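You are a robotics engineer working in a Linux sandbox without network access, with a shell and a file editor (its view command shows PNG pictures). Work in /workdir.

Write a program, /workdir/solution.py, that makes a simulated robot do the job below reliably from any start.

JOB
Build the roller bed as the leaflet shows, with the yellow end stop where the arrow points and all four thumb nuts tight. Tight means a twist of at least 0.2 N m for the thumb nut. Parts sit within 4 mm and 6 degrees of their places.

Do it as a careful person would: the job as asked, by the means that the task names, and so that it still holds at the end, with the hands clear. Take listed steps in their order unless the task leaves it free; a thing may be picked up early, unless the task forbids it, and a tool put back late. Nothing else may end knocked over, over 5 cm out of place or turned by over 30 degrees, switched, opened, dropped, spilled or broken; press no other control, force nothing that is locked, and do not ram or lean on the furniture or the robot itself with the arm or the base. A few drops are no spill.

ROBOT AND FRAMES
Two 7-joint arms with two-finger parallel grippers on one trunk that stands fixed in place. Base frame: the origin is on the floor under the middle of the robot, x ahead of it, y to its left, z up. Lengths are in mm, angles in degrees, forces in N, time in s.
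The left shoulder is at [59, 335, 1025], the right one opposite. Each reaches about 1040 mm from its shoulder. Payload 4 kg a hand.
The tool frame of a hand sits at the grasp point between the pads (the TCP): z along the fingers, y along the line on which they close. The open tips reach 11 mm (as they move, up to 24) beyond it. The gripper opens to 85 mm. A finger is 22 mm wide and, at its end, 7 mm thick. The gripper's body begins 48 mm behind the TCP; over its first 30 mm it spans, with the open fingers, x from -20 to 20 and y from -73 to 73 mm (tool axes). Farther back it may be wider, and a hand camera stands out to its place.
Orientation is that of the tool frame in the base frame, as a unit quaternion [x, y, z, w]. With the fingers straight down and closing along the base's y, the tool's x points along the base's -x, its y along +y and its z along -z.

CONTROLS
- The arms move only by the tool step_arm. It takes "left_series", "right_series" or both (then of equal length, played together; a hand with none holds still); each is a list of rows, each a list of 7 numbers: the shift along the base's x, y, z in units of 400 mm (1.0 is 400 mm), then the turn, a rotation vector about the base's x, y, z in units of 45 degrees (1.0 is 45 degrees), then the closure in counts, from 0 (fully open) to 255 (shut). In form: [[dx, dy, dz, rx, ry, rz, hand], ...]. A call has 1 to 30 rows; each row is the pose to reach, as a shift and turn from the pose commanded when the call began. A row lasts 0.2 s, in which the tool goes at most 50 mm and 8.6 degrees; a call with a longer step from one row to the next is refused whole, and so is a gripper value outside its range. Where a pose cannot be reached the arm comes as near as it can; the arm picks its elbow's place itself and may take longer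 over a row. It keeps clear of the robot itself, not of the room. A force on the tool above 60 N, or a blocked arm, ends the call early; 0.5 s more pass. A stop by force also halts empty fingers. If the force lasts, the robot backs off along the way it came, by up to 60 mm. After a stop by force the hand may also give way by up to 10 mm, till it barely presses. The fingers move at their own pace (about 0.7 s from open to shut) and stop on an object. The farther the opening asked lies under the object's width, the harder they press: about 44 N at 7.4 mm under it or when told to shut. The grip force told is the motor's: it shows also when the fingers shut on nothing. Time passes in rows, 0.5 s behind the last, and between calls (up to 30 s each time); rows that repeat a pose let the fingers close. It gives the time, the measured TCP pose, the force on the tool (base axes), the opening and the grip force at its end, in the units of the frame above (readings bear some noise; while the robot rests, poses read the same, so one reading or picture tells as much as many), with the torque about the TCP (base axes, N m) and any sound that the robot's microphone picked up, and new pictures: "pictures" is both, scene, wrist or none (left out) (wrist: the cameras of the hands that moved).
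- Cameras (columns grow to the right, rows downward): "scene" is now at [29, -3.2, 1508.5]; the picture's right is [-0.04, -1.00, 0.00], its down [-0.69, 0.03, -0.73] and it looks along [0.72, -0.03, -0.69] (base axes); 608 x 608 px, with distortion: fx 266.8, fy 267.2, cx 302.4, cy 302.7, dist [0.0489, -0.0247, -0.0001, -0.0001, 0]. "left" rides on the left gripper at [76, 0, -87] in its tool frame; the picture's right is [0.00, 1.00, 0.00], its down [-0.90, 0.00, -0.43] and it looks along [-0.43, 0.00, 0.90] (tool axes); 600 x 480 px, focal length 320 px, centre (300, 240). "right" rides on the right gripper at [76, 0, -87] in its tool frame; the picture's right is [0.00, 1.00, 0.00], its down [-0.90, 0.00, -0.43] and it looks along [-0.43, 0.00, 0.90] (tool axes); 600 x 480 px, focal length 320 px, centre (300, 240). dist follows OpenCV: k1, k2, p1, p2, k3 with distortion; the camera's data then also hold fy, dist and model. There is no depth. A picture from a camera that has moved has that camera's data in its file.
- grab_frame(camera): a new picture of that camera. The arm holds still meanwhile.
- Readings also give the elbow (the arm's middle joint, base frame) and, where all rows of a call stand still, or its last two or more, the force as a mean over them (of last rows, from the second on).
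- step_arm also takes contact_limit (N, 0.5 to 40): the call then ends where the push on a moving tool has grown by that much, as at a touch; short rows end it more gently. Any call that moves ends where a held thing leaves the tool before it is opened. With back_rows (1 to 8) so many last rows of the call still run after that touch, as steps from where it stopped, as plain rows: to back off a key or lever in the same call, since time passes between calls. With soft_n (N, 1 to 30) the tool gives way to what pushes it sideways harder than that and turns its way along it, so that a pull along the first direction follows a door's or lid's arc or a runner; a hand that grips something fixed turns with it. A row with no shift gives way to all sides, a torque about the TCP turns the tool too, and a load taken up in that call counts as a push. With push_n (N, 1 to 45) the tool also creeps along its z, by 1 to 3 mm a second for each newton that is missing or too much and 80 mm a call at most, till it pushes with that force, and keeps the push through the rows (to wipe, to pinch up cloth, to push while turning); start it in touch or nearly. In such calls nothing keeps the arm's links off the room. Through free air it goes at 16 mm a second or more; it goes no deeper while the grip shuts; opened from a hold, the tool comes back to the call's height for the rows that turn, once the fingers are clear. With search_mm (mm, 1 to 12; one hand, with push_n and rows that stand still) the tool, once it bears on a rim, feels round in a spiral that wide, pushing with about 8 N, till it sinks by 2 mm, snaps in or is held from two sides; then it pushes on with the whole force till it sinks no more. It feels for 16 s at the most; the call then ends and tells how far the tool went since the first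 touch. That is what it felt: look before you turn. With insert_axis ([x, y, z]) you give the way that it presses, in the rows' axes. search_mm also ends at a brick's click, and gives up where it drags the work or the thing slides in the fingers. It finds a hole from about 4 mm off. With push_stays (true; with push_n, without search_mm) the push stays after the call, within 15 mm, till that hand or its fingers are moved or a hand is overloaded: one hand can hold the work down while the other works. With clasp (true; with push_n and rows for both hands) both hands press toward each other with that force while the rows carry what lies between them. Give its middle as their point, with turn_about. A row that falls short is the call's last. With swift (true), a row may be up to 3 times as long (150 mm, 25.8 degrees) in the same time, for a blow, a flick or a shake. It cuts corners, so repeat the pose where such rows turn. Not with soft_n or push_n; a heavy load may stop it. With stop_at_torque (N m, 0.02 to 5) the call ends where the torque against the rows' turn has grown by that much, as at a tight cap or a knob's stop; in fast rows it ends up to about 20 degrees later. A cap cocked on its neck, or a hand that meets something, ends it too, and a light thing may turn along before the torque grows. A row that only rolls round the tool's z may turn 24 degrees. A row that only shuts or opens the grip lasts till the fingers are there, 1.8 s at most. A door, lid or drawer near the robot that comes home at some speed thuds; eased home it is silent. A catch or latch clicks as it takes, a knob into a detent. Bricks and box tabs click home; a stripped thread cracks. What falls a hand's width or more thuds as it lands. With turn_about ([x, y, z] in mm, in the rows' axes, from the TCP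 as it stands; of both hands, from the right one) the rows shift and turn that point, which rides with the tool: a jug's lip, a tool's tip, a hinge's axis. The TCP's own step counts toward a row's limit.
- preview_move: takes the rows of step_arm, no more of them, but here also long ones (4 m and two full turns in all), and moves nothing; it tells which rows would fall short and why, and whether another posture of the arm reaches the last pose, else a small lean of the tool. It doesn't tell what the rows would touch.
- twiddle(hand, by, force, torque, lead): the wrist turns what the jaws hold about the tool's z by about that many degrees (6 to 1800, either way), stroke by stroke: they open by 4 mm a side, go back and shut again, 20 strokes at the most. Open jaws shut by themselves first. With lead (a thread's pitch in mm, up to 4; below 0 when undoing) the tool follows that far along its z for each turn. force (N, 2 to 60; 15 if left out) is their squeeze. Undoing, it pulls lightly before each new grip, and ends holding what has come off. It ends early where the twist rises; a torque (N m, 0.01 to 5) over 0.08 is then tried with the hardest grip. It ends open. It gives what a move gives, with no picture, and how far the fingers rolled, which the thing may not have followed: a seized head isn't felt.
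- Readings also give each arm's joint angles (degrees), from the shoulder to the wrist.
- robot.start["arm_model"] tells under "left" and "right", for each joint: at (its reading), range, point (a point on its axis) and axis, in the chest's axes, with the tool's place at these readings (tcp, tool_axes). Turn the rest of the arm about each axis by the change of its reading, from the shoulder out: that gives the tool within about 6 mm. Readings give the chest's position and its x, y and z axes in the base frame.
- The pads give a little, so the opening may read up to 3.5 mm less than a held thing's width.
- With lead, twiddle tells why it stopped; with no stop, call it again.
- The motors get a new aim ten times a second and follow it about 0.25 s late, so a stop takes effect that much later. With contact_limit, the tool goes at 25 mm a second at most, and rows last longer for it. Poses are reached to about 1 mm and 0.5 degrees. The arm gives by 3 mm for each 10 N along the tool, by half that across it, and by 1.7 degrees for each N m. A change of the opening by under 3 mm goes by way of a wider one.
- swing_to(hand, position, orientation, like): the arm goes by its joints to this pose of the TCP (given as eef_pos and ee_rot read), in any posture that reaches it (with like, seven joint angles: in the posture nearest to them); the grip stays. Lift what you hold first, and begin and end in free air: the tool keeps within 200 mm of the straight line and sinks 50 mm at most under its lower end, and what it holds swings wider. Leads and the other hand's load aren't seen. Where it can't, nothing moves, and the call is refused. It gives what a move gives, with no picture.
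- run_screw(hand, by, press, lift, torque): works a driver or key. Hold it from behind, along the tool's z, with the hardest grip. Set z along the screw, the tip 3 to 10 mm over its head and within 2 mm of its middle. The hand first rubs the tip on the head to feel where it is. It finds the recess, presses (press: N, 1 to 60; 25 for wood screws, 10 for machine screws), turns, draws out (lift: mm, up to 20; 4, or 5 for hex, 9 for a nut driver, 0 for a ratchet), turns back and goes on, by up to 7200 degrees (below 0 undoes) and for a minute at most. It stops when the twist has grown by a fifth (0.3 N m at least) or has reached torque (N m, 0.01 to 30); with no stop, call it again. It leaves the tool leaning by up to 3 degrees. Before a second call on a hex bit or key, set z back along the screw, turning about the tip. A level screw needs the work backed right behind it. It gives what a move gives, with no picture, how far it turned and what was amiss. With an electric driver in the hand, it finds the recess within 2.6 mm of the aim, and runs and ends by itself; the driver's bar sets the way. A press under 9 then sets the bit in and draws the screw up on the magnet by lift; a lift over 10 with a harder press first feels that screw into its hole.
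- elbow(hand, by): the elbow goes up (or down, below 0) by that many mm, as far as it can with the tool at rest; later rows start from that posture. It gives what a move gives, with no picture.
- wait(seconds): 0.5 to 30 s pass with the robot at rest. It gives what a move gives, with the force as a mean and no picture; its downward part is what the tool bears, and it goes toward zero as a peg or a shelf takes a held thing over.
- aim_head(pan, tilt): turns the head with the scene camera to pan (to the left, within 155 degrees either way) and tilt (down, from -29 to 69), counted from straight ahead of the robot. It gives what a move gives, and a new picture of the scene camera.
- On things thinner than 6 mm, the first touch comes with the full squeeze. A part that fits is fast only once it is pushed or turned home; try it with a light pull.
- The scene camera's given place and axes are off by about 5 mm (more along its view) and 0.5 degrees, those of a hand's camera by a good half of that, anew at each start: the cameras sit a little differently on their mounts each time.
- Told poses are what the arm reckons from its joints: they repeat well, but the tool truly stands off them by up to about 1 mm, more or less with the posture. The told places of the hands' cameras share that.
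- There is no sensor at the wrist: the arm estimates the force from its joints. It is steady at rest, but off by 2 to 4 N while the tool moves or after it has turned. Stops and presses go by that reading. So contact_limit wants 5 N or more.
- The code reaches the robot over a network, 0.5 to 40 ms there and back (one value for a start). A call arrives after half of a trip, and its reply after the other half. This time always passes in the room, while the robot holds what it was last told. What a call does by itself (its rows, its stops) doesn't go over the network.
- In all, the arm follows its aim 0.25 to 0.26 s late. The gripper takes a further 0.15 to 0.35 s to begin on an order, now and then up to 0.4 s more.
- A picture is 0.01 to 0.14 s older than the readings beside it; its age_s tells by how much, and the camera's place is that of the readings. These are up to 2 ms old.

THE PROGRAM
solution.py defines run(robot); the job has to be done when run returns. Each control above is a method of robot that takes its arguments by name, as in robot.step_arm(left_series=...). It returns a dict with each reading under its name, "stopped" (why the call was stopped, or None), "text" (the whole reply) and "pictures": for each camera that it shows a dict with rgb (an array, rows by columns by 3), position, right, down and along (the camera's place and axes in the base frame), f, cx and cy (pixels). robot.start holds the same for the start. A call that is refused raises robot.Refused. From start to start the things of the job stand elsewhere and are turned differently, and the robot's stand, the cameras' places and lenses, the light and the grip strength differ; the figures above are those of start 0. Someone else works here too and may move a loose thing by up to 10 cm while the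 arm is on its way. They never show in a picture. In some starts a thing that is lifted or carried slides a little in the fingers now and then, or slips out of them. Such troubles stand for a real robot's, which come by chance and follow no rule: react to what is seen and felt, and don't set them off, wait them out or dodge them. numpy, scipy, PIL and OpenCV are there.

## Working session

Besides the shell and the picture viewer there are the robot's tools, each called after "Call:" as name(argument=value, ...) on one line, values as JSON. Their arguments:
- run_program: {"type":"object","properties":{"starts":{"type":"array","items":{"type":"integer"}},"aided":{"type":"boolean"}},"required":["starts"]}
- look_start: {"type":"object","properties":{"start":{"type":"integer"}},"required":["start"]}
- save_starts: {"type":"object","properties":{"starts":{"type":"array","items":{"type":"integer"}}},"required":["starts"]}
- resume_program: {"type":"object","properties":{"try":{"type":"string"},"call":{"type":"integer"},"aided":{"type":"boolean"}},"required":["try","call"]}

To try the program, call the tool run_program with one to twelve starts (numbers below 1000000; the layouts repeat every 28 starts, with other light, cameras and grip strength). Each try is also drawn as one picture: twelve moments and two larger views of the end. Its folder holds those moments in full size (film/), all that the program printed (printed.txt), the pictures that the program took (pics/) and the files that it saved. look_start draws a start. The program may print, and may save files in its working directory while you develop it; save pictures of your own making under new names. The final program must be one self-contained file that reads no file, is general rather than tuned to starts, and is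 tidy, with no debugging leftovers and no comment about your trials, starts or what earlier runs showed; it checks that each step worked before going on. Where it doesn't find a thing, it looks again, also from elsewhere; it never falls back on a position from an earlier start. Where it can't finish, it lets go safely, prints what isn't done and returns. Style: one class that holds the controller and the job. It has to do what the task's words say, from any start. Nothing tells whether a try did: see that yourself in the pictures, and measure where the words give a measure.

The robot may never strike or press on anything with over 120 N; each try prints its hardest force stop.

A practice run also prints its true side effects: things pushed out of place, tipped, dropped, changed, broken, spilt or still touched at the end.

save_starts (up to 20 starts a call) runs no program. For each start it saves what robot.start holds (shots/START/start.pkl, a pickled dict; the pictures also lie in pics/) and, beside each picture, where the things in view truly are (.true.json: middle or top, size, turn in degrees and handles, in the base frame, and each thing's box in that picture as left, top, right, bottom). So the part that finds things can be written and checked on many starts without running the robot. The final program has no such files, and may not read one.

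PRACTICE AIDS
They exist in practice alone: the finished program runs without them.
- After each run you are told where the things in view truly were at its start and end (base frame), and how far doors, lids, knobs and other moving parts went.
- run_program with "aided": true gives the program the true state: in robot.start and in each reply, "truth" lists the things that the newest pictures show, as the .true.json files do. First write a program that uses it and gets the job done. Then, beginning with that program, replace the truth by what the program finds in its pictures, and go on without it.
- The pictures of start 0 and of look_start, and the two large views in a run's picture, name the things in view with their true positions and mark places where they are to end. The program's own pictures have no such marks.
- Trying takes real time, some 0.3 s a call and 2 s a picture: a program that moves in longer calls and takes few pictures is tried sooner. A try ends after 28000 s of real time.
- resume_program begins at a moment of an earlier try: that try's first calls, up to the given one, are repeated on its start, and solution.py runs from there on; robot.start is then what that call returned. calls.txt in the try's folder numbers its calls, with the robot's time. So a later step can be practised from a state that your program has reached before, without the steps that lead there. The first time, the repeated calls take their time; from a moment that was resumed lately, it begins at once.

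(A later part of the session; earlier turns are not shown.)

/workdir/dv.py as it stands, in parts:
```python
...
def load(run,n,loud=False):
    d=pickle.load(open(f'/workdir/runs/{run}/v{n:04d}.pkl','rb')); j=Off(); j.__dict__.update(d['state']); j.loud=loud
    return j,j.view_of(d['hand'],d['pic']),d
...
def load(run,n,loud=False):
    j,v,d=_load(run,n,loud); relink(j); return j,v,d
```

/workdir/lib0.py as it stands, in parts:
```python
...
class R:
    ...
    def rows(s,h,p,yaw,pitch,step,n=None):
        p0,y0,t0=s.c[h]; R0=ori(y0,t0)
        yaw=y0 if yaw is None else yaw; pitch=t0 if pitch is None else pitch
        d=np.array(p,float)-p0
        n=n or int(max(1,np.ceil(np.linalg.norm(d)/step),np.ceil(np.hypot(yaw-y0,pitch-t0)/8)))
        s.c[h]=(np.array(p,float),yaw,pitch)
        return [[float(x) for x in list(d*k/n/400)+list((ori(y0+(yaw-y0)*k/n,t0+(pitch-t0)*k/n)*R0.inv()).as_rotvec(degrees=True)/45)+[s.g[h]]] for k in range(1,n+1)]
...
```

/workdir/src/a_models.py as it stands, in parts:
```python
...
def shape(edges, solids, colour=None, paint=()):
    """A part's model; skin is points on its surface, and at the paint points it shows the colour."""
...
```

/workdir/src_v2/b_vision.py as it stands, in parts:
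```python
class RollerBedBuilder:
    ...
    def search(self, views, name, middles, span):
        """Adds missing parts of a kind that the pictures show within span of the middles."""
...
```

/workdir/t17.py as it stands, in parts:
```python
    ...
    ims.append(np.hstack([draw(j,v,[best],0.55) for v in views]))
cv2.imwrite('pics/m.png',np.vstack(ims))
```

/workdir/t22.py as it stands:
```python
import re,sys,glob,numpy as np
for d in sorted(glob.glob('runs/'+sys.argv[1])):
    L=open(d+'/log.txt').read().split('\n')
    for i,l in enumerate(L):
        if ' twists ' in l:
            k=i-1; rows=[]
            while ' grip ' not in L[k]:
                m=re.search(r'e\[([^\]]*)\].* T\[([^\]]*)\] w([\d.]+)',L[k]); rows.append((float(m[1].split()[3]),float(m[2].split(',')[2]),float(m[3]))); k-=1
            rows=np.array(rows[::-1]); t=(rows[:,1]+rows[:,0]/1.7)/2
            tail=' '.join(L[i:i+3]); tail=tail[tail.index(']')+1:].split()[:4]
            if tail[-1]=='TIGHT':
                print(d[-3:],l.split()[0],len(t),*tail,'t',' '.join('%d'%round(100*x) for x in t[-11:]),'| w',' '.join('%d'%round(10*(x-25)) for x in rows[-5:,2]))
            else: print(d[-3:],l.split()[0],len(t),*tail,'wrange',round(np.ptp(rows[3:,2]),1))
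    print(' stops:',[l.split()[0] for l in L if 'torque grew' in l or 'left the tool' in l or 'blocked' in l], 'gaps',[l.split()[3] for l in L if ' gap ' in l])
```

View /workdir/runs/038_start152/film.png

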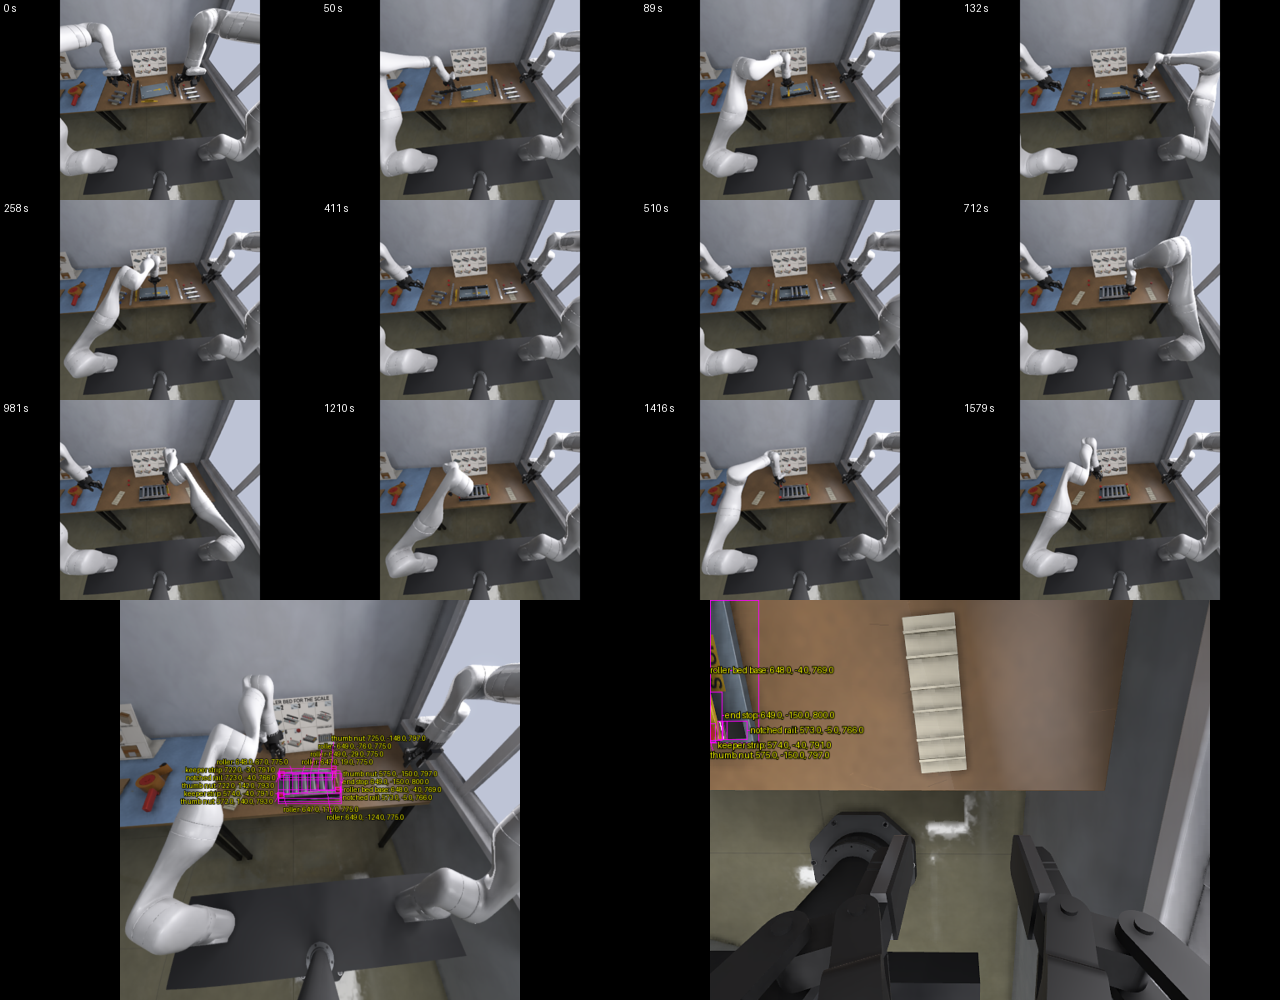

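```bash
cd /workdir && cat runs/038_start148/pics/$(ls runs/038_start148/pics | grep json | tail -1) | head -c 600; echo; grep -E "plan nut| twists " runs/036_start143/log.txt | grep -v LOOSE | cut -c1-330; python3 - <<'EOF'
import glob,json,cv2,numpy as np
ims=[]
for s in range(146,158):
    d=f'runs/038_start{s}/pics/'
    js=sorted(glob.glob(d+'*.json'),key=lambda f:int(f.split('/')[-1].split('_')[0]))
    js=[f for f in js if 'scene' not in f and 'true' not in f]
    first=[f for f in js if 'right' in f]
    a=cv2.imread(first[1].replace('.json','.png'))
    e=cv2.imread(sorted(glob.glob(f'runs/038_start{s}/film/*.png'))[-1])
    h,w=e.shape[:2]
    e=cv2.resize(e[int(h*.33):int(h*.55),int(w*.33):int(w*.63)],(240,180),interpolation=cv2.INTER_CUBIC)
    a=cv2.resize(a[60:330,0:360],(240,180),interpolation=cv2.INTER_AREA)
    im=np.hstack([a,e]); cv2.putText(im,str(s),(4,16),0,.6,(0,255,0),2); ims.append(im)
cv2.imwrite('pics/m.png',np.vstack([np.hstack(ims[i:i+3]) for i in range(0,12,3)]))
EOF
```

```text
{"position": [669.3, 191.4, 942.2], "right": [0.7105, 0.7037, 0.0007], "down": [0.636, -0.6426, 0.4273], "along": [0.3012, -0.3031, -0.9041], "f": 319.5, "cx": 300.0, "cy": 240.0, "age_s": 0.034}
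302 t432 plan nut right 15 0.0 [ 754. -355.  773.  -15.  -10.  180.] [ 560. -168.  828.   -2.  -10.  180.]
395 t608 twists [-0.17 -0.15 -0.13 -0.05 -0.17 -0.13 -0.13 -0.17 -0.07 -0.1  -0.18 -0.2  -0.21 -0.21 -0.22 -0.18 -0.12 -0.16 -0.05 -0.1  -0.1  -0.1  -0.03 -0.08 -0.12 -0.09 -0.17 -0.06 -0.06 -0.05 -0.08 -0.1  -0.09
433 t651 twists [-0.07 -0.03 -0.05 -0.03  0.02  0.11  0.16  0.19  0.19  0.2   0.36  0.18  0.25  0.16  0.12  0.03 -0.   -0.03  0.1   0.38  0.19  0.24  0.18  0.09  0.04 -0.07  0.08  0.34  0.25] 0.14 0.32 24.3 TIGHT
439 t660 plan nut left 16 0.0 [776. 294. 773. -15. -10. 180.] [571. 123. 824.  -2. -10. 180.]
531 t823 twists [-0.05 -0.11 -0.08 -0.05 -0.05  0.01  0.01 -0.01 -0.06  0.02 -0.01 -0.01 -0.01 -0.    0.16 -0.07 -0.07  0.04 -0.02 -0.07 -0.02 -0.09  0.   -0.02 -0.02 -0.02  0.07 -0.01 -0.1   0.09  0.07  0.02  0.08
567 t865 twists [ 0.15 -0.07 -0.04  0.04  0.22  0.21  0.14  0.35  0.38  0.29  0.32  0.38  0.19  0.21  0.08  0.01  0.47  0.35  0.3   0.11  0.2   0.12 -0.12  0.29  0.38  0.29  0.15] 0.25 0.37 25.0 TIGHT
573 t874 plan nut right 19 0.0 [ 830. -364.  774.   -1.  -20.  180.] [ 705. -174.  828.   -2.  -20.  180.]
663 t1035 twists [-0.14 -0.12 -0.13 -0.11 -0.15 -0.11 -0.07 -0.16 -0.1  -0.11 -0.14 -0.13 -0.15 -0.17 -0.12 -0.02 -0.05 -0.06 -0.01 -0.06 -0.2  -0.12 -0.12 -0.08 -0.16 -0.2  -0.18 -0.05 -0.23 -0.17 -0.17 -0.12 -0.11
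721 t1098 twists [-0.07 -0.01  0.05  0.01 -0.08 -0.02 -0.11 -0.06 -0.01  0.02 -0.18 -0.11  0.02  0.02 -0.07  0.07 -0.    0.06 -0.    0.04 -0.04  0.    0.04  0.01  0.05  0.04 -0.11 -0.15 -0.08 -0.01  0.03 -0.05 -0.01
757 t1140 twists [ 0.01 -0.01  0.05 -0.07  0.21  0.24  0.31  0.28  0.22  0.27  0.18  0.07  0.08 -0.05  0.3   0.32  0.3   0.2   0.18  0.1   0.02 -0.08  0.32  0.28  0.13  0.12  0.14] 0.18 0.29 24.6 TIGHT
764 t1149 plan nut left 22 0.0 [860. 293. 774. -15. -25. 180.] [717. 117. 825.  -2. -25. 180.]
854 t1308 twists [-0.06  0.04  0.06  0.07  0.02  0.06  0.07  0.04 -0.02 -0.02  0.06  0.01  0.06  0.08 -0.02  0.12  0.09 -0.    0.03  0.03  0.11  0.05  0.11  0.1   0.03 -0.03  0.04  0.1   0.1   0.06  0.09  0.09 -0.03
912 t1372 twists [-0.09 -0.17 -0.04 -0.1  -0.06 -0.03 -0.1  -0.05 -0.02 -0.03  0.05 -0.07 -0.06 -0.09  0.01 -0.14 -0.04 -0.05 -0.   -0.05 -0.11 -0.01 -0.07 -0.08 -0.1  -0.05 -0.03  0.   -0.08 -0.11  0.03 -0.05 -0.05
970 t1436 twists [-0.04  0.02  0.05 -0.03  0.04 -0.08  0.12 -0.05 -0.07 -0.07  0.12 -0.04 -0.04  0.1   0.07 -0.08  0.01 -0.03  0.03  0.04  0.02  0.05 -0.02  0.17 -0.06  0.07 -0.1  -0.02  0.14  0.09  0.04  0.   -0.01
1009 t1484 twists [-0.09 -0.04 -0.07 -0.1   0.07  0.17  0.13  0.25  0.38  0.3   0.39  0.09 -0.02  0.08 -0.04  0.01  0.11  0.35  0.27  0.26  0.28  0.17  0.02 -0.04  0.25  0.28  0.24  0.24  0.36] 0.14 0.42 23.8 TIGHT
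1070 t1567 twists [ 0.12  0.13 -0.07  0.    0.34  0.32  0.12  0.05 -0.    0.05  0.42  0.47  0.35  0.32  0.35  0.1  -0.11  0.11  0.39  0.35  0.34  0.37  0.05  0.07  0.02  0.34  0.43  0.47  0.32  0.25] 0.33 0.32 24.8 TIGHT
```

View /workdir/pics/m.png

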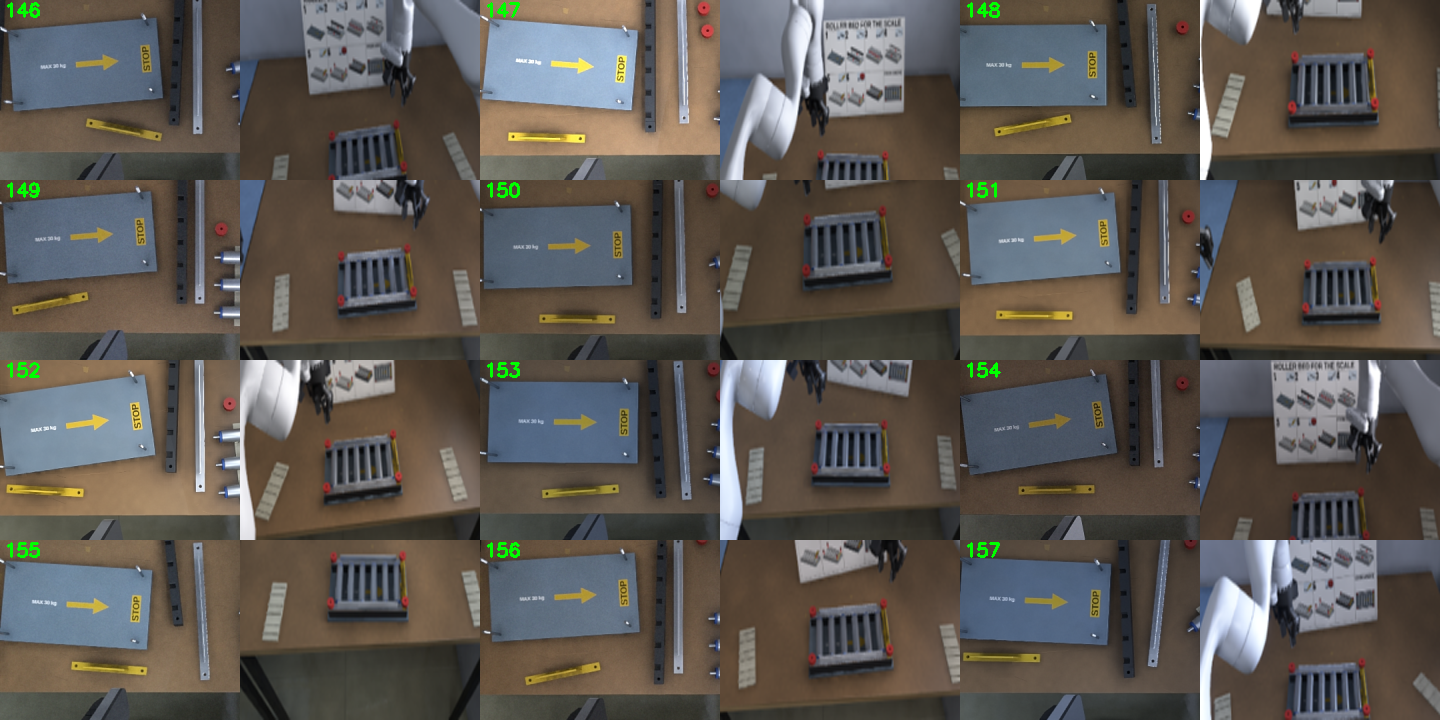

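```bash
cd /workdir && cat > t31.py <<'EOF'
import glob,json,re,numpy as np
D={ # start (x,y,yaw) ; end (x,y,yaw)
146:([(835,293,-13),(789,393,-32),(887,-337,25),(781,-401,25)],[(716,123,-44),(567,117,-91),(729,-167,-45),(579,-173,-39)]),
147:([(895,275,-37),(768,397,32),(770,-353,-22),(821,-346,19)],[(728,132,-55),(579,140,-32),(564,-150,-67),(714,-157,-32)]),
148:([(813,309,-11),(819,382,28),(773,-339,17),(756,-430,15)],[(573,137,-47),(723,137,-11),(573,-153,-7),(723,-153,-9)]),
149:([(778,302,6),(744,391,23),(726,-337,-17),(792,-403,6)],[(713,128,-38),(563,120,-14),(578,-170,-60),(728,-162,-48)]),
150:([(844,309,-2),(824,370,-9),(817,-359,-16),(783,-415,-6)],[(722,136,-5),(572,132,-59),(728,-154,-44),(578,-158,-52)]),
151:([(768,303,13),(798,394,24),(756,-354,9),(847,-403,18)],[(567,124,-23),(717,131,-14),(579,-165,-39),(729,-159,-20)]),
152:([(804,290,-16),(879,298,29),(738,-355,6)],[(572,140,-42),(722,142,-2),(575,-150,-17),(725,-148,-22)]),
153:([(845,300,30),(781,279,-6),(815,-363,5)],[(730,131,-12),(580,139,-43),(714,-159,-34),(564,-151,-69)]),
154:([(772,304,-6),(775,363,-27),(788,-339,19),(898,-402,26)],[(722,141,-31),(572,139,-64),(577,-151,-24),(727,-149,-24)]),
155:([(726,305,31),(806,362,-15),(876,-338,31),(750,-408,-34)],[(579,140,-5),(729,135,-79),(718,-155,-39),(568,-149,-78)]),
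156:([(757,297,-26),(761,362,-32),(848,-341,-7),(825,-402,6)],[(568,123,-52),(718,128,-77),(727,-162,-34),(577,-166,-19)]),
157:([(742,285,23),(860,323,-8),(829,-355,-16),(768,-435,6)],[(577,143,-40),(727,138,-47),(718,-151,-85),(568,-147,-70)])}
out=[]
for s,(A,B) in D.items():
    js=sorted([f for f in glob.glob(f'runs/038_start{s}/pics/*.json') if 'scene' not in f and 'true' not in f],key=lambda f:int(f.split('/')[-1].split('_')[0]))
    P=[]
    for f in js:
        c=json.load(open(f)); r,d,a=(np.array(c[k]) for k in('right','down','along'))
        x=-.903*d-.43*a; z=-.43*d+.903*a
        tip=np.array(c['position'])-76*x+87*z+15*z
        P.append((*tip,np.degrees(np.arctan2(r[0],-r[1]))))
    P=np.array(P); tw=re.findall(r'about ([\d.]+)',open(f'runs/038_start{s}/printed.txt').read())
    order=np.argsort([np.nonzero((np.hypot(*(P[:,:2]-b[:2]).T)<8)&(abs(P[:,3]-135)<2))[0][-1] for b in B])
    for k,(a,b) in enumerate(zip(A,B)):
        i=np.nonzero((np.hypot(*(P[:,:2]-a[:2]).T)<8)&(P[:,2]<805))[0]
        t=float(tw[list(order).index(k)])
        if not len(i): print(s,k,'moved',t); continue
        i=i[-1]; j=np.nonzero(np.hypot(*(P[i+1:i+3,:2]-b[:2]).T)<10)[0]
        if not len(j): print(s,k,'other way',t); continue
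        turn=P[i+1+j[-1],3]-P[i,3]; out.append((t,round(a[2]+turn-b[2]),s))
for o in sorted(out): print(o,end=' ')
EOF
python3 t31.py
```

```text
146 2 other way 0.54
147 2 other way 0.51
148 0 other way 0.34
149 2 other way 0.49
(0.2, 24, 148) (0.21, 32, 152) (0.23, 50, 151) (0.27, 35, 152) (0.28, 43, 156) (0.29, 55, 151) (0.3, 39, 148) (0.33, 25, 148) (0.34, 50, 149) (0.36, 29, 152) (0.38, 33, 156) (0.39, 31, 156) (0.39, 54, 153) (0.41, 55, 149) (0.41, 69, 157) (0.44, 42, 154) (0.45, 51, 147) (0.45, 52, 157) (0.46, 40, 154) (0.46, 42, 156) (0.46, 45, 151) (0.49, 41, 154) (0.49, 41, 155) (0.49, 46, 149) (0.5, 37, 153) (0.51, 48, 150) (0.52, 44, 150) (0.52, 48, 146) (0.52, 48, 155) (0.53, 40, 155) (0.53, 46, 154) (0.53, 48, 146) (0.54, 15, 150) (0.54, 50, 153) (0.54, 61, 157) (0.55, 54, 155) (0.56, 44, 147) (0.56, 48, 147) (0.56, 53, 150) (0.57, 43, 151) (0.66, 68, 157) (0.66, 81, 146) 
```

```bash
cd /workdir && sed -i 's/out.append((t,round(a\[2\]+turn-b\[2\]),s))/out.append((t,round(a[2]+turn-b[2]),s,round(a[2]-P[i,3]),round(P[i+1+j[-1],3]),b[2],k))/; s/^for o in sorted(out): .*$//' t31.py && cat >> t31.py <<'EOF'
O=np.array(out); t,e,rel=O[:,0],O[:,1],O[:,3]
def rep(name,x):
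    p=np.polyfit(x,t,1); print(name,'corr %.2f'%np.corrcoef(x,t)[0,1],p.round(4),'sd',(t-np.polyval(p,x)).std().round(3))
rep('raw',e)
for per in (20,22.5,30,36,45,60):
    for c in (0,per/2):
        rep(f'{per} {c}',e+(np.round((rel-c)/per)*per+c-rel))
for o in sorted(out,key=lambda o:(o[2],o[6])): print(o,end=' ')
EOF
python3 t31.py | tail -14; python3 t22.py '036_start14[0-5]' | grep TIGHT | cut -c1-120 | head -30
```

```text
raw corr 0.43 [0.0041 0.2654] sd 0.103
20 0 corr 0.38 [0.0034 0.2979] sd 0.106
20 10.0 corr 0.38 [0.0028 0.3252] sd 0.106
22.5 0 corr 0.49 [0.0041 0.2654] sd 0.099
22.5 11.25 corr 0.29 [0.0022 0.352 ] sd 0.109
30 0 corr 0.47 [0.0033 0.2978] sd 0.1
30 15.0 corr 0.20 [0.0015 0.3828] sd 0.112
36 0 corr 0.53 [0.0034 0.2952] sd 0.097
36 18.0 corr 0.29 [0.002 0.358] sd 0.109
45 0 corr 0.35 [0.002  0.3657] sd 0.107
45 22.5 corr 0.12 [0.0008 0.415 ] sd 0.113
60 0 corr 0.26 [0.0013 0.3949] sd 0.11
60 30.0 corr 0.01 [0.     0.4478] sd 0.114
(0.52, 48, 146, 2, 2, -44, 0) (0.53, 48, 146, -45, 2, -91, 1) (0.66, 81, 146, 40, 2, -39, 3) (0.56, 44, 147, -8, -3, -55, 0) (0.56, 48, 147, 19, -3, -32, 1) (0.45, 51, 147, 22, -3, -32, 3) (0.33, 25, 148, 14, 0, -11, 1) (0.2, 24, 148, 17, 0, -7, 2) (0.3, 39, 148, 30, 0, -9, 3) (0.34, 50, 149, 9, 3, -38, 0) (0.49, 46, 149, 29, 3, -14, 1) (0.41, 55, 149, 4, 3, -48, 3) (0.54, 15, 150, 9, 1, -5, 0) (0.56, 53, 150, -8, 1, -59, 1) (0.52, 44, 150, -1, 1, -44, 2) (0.51, 48, 150, -6, 1, -52, 3) (0.46, 45, 151, 19, 2, -23, 0) (0.57, 43, 151, 27, 2, -14, 1) (0.23, 50, 151, 9, 2, -39, 2) (0.29, 55, 151, 33, 2, -20, 3) (0.36, 29, 152, -13, 0, -42, 0) (0.27, 35, 152, 32, 0, -2, 1) (0.21, 32, 152, 14, 0, -17, 2) (0.39, 54, 153, 45, -3, -12, 0) (0.5, 37, 153, -3, -3, -43, 1) (0.54, 50, 153, 20, -3, -34, 2) (0.46, 40, 154, 9, 0, -31,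 0) (0.49, 41, 154, -24, 1, -64, 1) (0.44, 42, 154, 17, 1, -24, 2) (0.53, 46, 154, 21, 1, -24, 3) (0.53, 40, 155, 37, -2, -5, 0) (0.52, 48, 155, -29, -2, -79, 1) (0.55, 54, 155, 17, -2, -39, 2) (0.49, 41, 155, -34, -3, -78, 3) (0.39, 31, 156, -23, 2, -52, 0) (0.38, 33, 156, -45, 2, -77, 1) (0.28, 43, 156, 8, 2, -34, 2) (0.46, 42, 156, 21, 2, -19, 3) (0.54, 61, 157, 23, -2, -40, 0) (0.45, 52, 157, 7, -2, -47, 1) (0.66, 68, 157, -15, -2, -85, 2) (0.41, 69, 157, 1, -2, -70, 3) 141 443 24 0.21 0.35 26.9 TIGHT t 35 33 34 20 8 0 -11 14 32 27 16 | w 5 -1 5 14 17
141 578 24 0.2 0.33 28.4 TIGHT t 23 22 31 16 5 -11 -15 26 35 14 26 | w 5 2 11 14 17
141 768 23 0.25 0.44 27.5 TIGHT t 18 38 37 27 31 14 1 -9 42 44 27 | w 11 2 2 11 17
141 904 24 0.16 0.32 27.6 TIGHT t 25 18 24 15 2 9 -14 -10 32 16 15 | w 11 2 5 14 17
142 446 11 0.02 0.51 34.8 TIGHT t 4 10 8 10 5 13 24 31 44 49 59 | w -2 1 1 1 1
142 579 22 0.4 0.43 34.6 TIGHT t 21 10 -1 11 46 38 49 29 19 19 -2 | w 17 17 17 14 7
142 774 27 0.1 0.37 35.2 TIGHT t 5 -6 -12 -6 34 26 16 16 5 -13 -7 | w 17 17 17 14 7
142 968 26 0.31 0.31 34.9 TIGHT t -4 -3 47 44 24 15 10 5 -6 -4 42 | w 17 14 11 1 7
143 433 25 0.14 0.32 24.3 TIGHT t 10 38 20 23 20 10 5 -7 10 33 24 | w 15 10 -2 5 15
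143 567 23 0.25 0.37 25.0 TIGHT t 47 36 30 11 19 12 -11 29 39 30 16 | w 5 -2 5 15 18
143 757 23 0.18 0.29 24.6 TIGHT t 30 19 19 11 1 -9 33 28 13 11 15 | w 2 10 18 18 18
143 1009 25 0.14 0.42 23.8 TIGHT t 26 25 30 17 2 -4 25 27 26 24 38 | w 2 10 15 18 18
143 1070 26 0.33 0.32 24.8 TIGHT t 36 34 39 5 8 3 36 42 47 32 26 | w -2 10 15 18 18
144 437 30 0.3 0.33 30.4 TIGHT t -7 57 38 31 34 14 10 2 14 47 41 | w 15 10 3 5 15
144 560 12 0.07 0.5 30.0 TIGHT t 9 1 9 15 11 15 19 38 35 62 50 | w -2 3 3 3 3
144 701 30 0.3 0.44 29.8 TIGHT t 38 47 44 31 30 26 8 -7 50 47 33 | w 10 3 3 10 19
144 825 12 0.05 0.46 30.0 TIGHT t 4 8 19 35 24 16 -2 2 22 52 50 | w 10 3 3 3 3
145 436 7 -0.03 0.48 37.7 TIGHT t 15 12 28 23 39 42 46 | w -2 2 2 2 2
145 557 10 0.02 0.46 38.1 TIGHT t 9 11 12 11 18 32 34 36 45 51 | w 2 2 2 2 2
145 675 7 -0.13 0.47 37.9 TIGHT t 0 15 17 16 30 27 41 | w -2 -2 2 2 2
145 795 9 0.07 0.47 37.9 TIGHT t 19 13 18 19 31 22 35 55 55 | w -2 2 2 2 2
```

```bash
cd /workdir && cat > t32.py <<'EOF'
import re,glob,numpy as np
R=[]
for d in sorted(glob.glob('runs/02[3-9]_*')+glob.glob('runs/03[0-6]_*')):
    try: T=open(d+'/log.txt').read()
    except OSError: continue
    L=T.split('\n')
    for i,l in enumerate(L):
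        if ' twists ' not in l: continue
        tail=' '.join(L[i:i+4]); tail=tail[tail.index(']')+1:].split()[:4]
        k=i-1; rows=[]
        while k>0 and ' grip ' not in L[k]:
            m=re.search(r'e\[([^\]]*)\].* T\[([^\]]*)\] w([\d.]+)',L[k])
            if m: rows.append((float(m[1].split()[3]),float(m[2].split(',')[2]),float(m[3])))
            k-=1
        if len(rows)<5 or tail[-1] not in('TIGHT','LOOSE'): continue
        r=np.array(rows[::-1]); R.append((d[-3:],d,tail[-1],float(tail[2]),float(tail[1]),r))
for d in sorted({r[1] for r in R}):
    own=[r for r in R if r[1]==d]; g=np.mean([r[3] for r in own])
    if g>25.5: continue
    for n,(s,_,kind,f,tw,r) in enumerate(own):
        if kind!='TIGHT': continue
        free=[x[5] for x in own[max(n-1,0):n] if x[2]=='LOOSE' and np.ptp(x[5][3:,2])<.8]
        z=np.median(free[0],0) if free else np.zeros(3)
        give,est=(r[:,0]-z[0])/1.7,r[:,1]-z[1]
        top=np.argsort(-(give+est))[:5]
        print(s,'grip',f,'told',tw,'free zero' if free else 'zero 0   ','top five: by give %.2f by estimate %.2f'%(give[top].mean(),est[top].mean()),'n',len(r))
EOF
python3 t32.py
```

```text
109 grip 22.3 told 0.26 free zero top five: by give 0.27 by estimate 0.16 n 7
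109 grip 22.6 told 0.34 free zero top five: by give 0.19 by estimate 0.22 n 11
109 grip 22.7 told 0.31 free zero top five: by give 0.26 by estimate 0.34 n 12
109 grip 22.3 told 0.31 free zero top five: by give 0.18 by estimate 0.38 n 6
115 grip 24.7 told 0.41 free zero top five: by give 0.34 by estimate 0.31 n 10
115 grip 24.8 told 0.41 free zero top five: by give 0.27 by estimate 0.47 n 6
115 grip 24.8 told 0.26 free zero top five: by give 0.24 by estimate 0.24 n 6
115 grip 25.1 told 0.3 free zero top five: by give 0.20 by estimate 0.32 n 8
121 grip 19.9 told 0.27 free zero top five: by give 0.25 by estimate 0.21 n 6
121 grip 19.8 told 0.34 free zero top five: by give 0.21 by estimate 0.07 n 5
121 grip 19.9 told 0.24 free zero top five: by give 0.20 by estimate 0.35 n 10
121 grip 19.7 told 0.27 free zero top five: by give 0.24 by estimate 0.17 n 10
123 grip 24.6 told 0.26 free zero top five: by give 0.25 by estimate 0.21 n 8
123 grip 25.1 told 0.31 free zero top five: by give 0.28 by estimate 0.33 n 10
123 grip 24.2 told 0.33 free zero top five: by give 0.28 by estimate -0.09 n 8
123 grip 24.7 told 0.38 free zero top five: by give 0.22 by estimate 0.25 n 6
124 grip 22.9 told 0.35 free zero top five: by give 0.35 by estimate 0.35 n 9
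124 grip 22.7 told 0.44 free zero top five: by give 0.38 by estimate -0.02 n 9
124 grip 22.5 told 0.3 free zero top five: by give 0.29 by estimate 0.47 n 6
124 grip 22.8 told 0.21 free zero top five: by give 0.25 by estimate 0.42 n 10
130 grip 20.1 told 0.3 free zero top five: by give 0.36 by estimate 0.43 n 23
130 grip 19.8 told 0.27 free zero top five: by give 0.31 by estimate 0.10 n 23
130 grip 20.0 told 0.23 free zero top five: by give 0.26 by estimate 0.21 n 26
130 grip 20.1 told 0.3 free zero top five: by give 0.38 by estimate 0.27 n 26
139 grip 21.9 told 0.44 free zero top five: by give 0.36 by estimate 0.32 n 23
139 grip 21.4 told 0.35 free zero top five: by give 0.38 by estimate 0.35 n 26
139 grip 21.7 told 0.37 free zero top five: by give 0.54 by estimate 0.34 n 23
139 grip 21.8 told 0.41 free zero top five: by give 0.35 by estimate 0.28 n 25
143 grip 24.3 told 0.32 free zero top five: by give 0.45 by estimate 0.41 n 25
143 grip 25.0 told 0.37 free zero top five: by give 0.40 by estimate 0.40 n 23
143 grip 24.6 told 0.29 free zero top five: by give 0.41 by estimate 0.25 n 23
143 grip 23.8 told 0.42 free zero top five: by give 0.33 by estimate 0.39 n 25
143 grip 24.8 told 0.32 zero 0    top five: by give 0.45 by estimate 0.41 n 26
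```

```bash
cd /workdir && cmp solution.py runs/038_start157/solution.py && echo "same file as tried"; grep -c "^class " solution.py; grep -nE "open\(|pickle|np\.load|imread|truth|note\(" solution.py; cat runs/038_start1*/printed.txt | grep Setback | sort | uniq -c; cat runs/038_start1*/printed.txt | grep -o "about [0-9.]*" | sort | sed -n '1,5p;$p'
```

```text
same file as tried
1
      1 Setback: the keeper isn't where it was.
      1 Setback: the keeper slipped out of the fingers.
      3 Setback: the nut isn't where it was.
      1 Setback: the nut slipped out of the fingers.
      1 Setback: the rail isn't where it was.
      2 Setback: the rail slipped out of the fingers.
      2 Setback: the roller slipped out of the fingers.
      1 Setback: the stop slipped out of the fingers.
      1 Setback: there is no place to put the rail.
about 0.20
about 0.21
about 0.23
about 0.23
about 0.27
about 0.66
```

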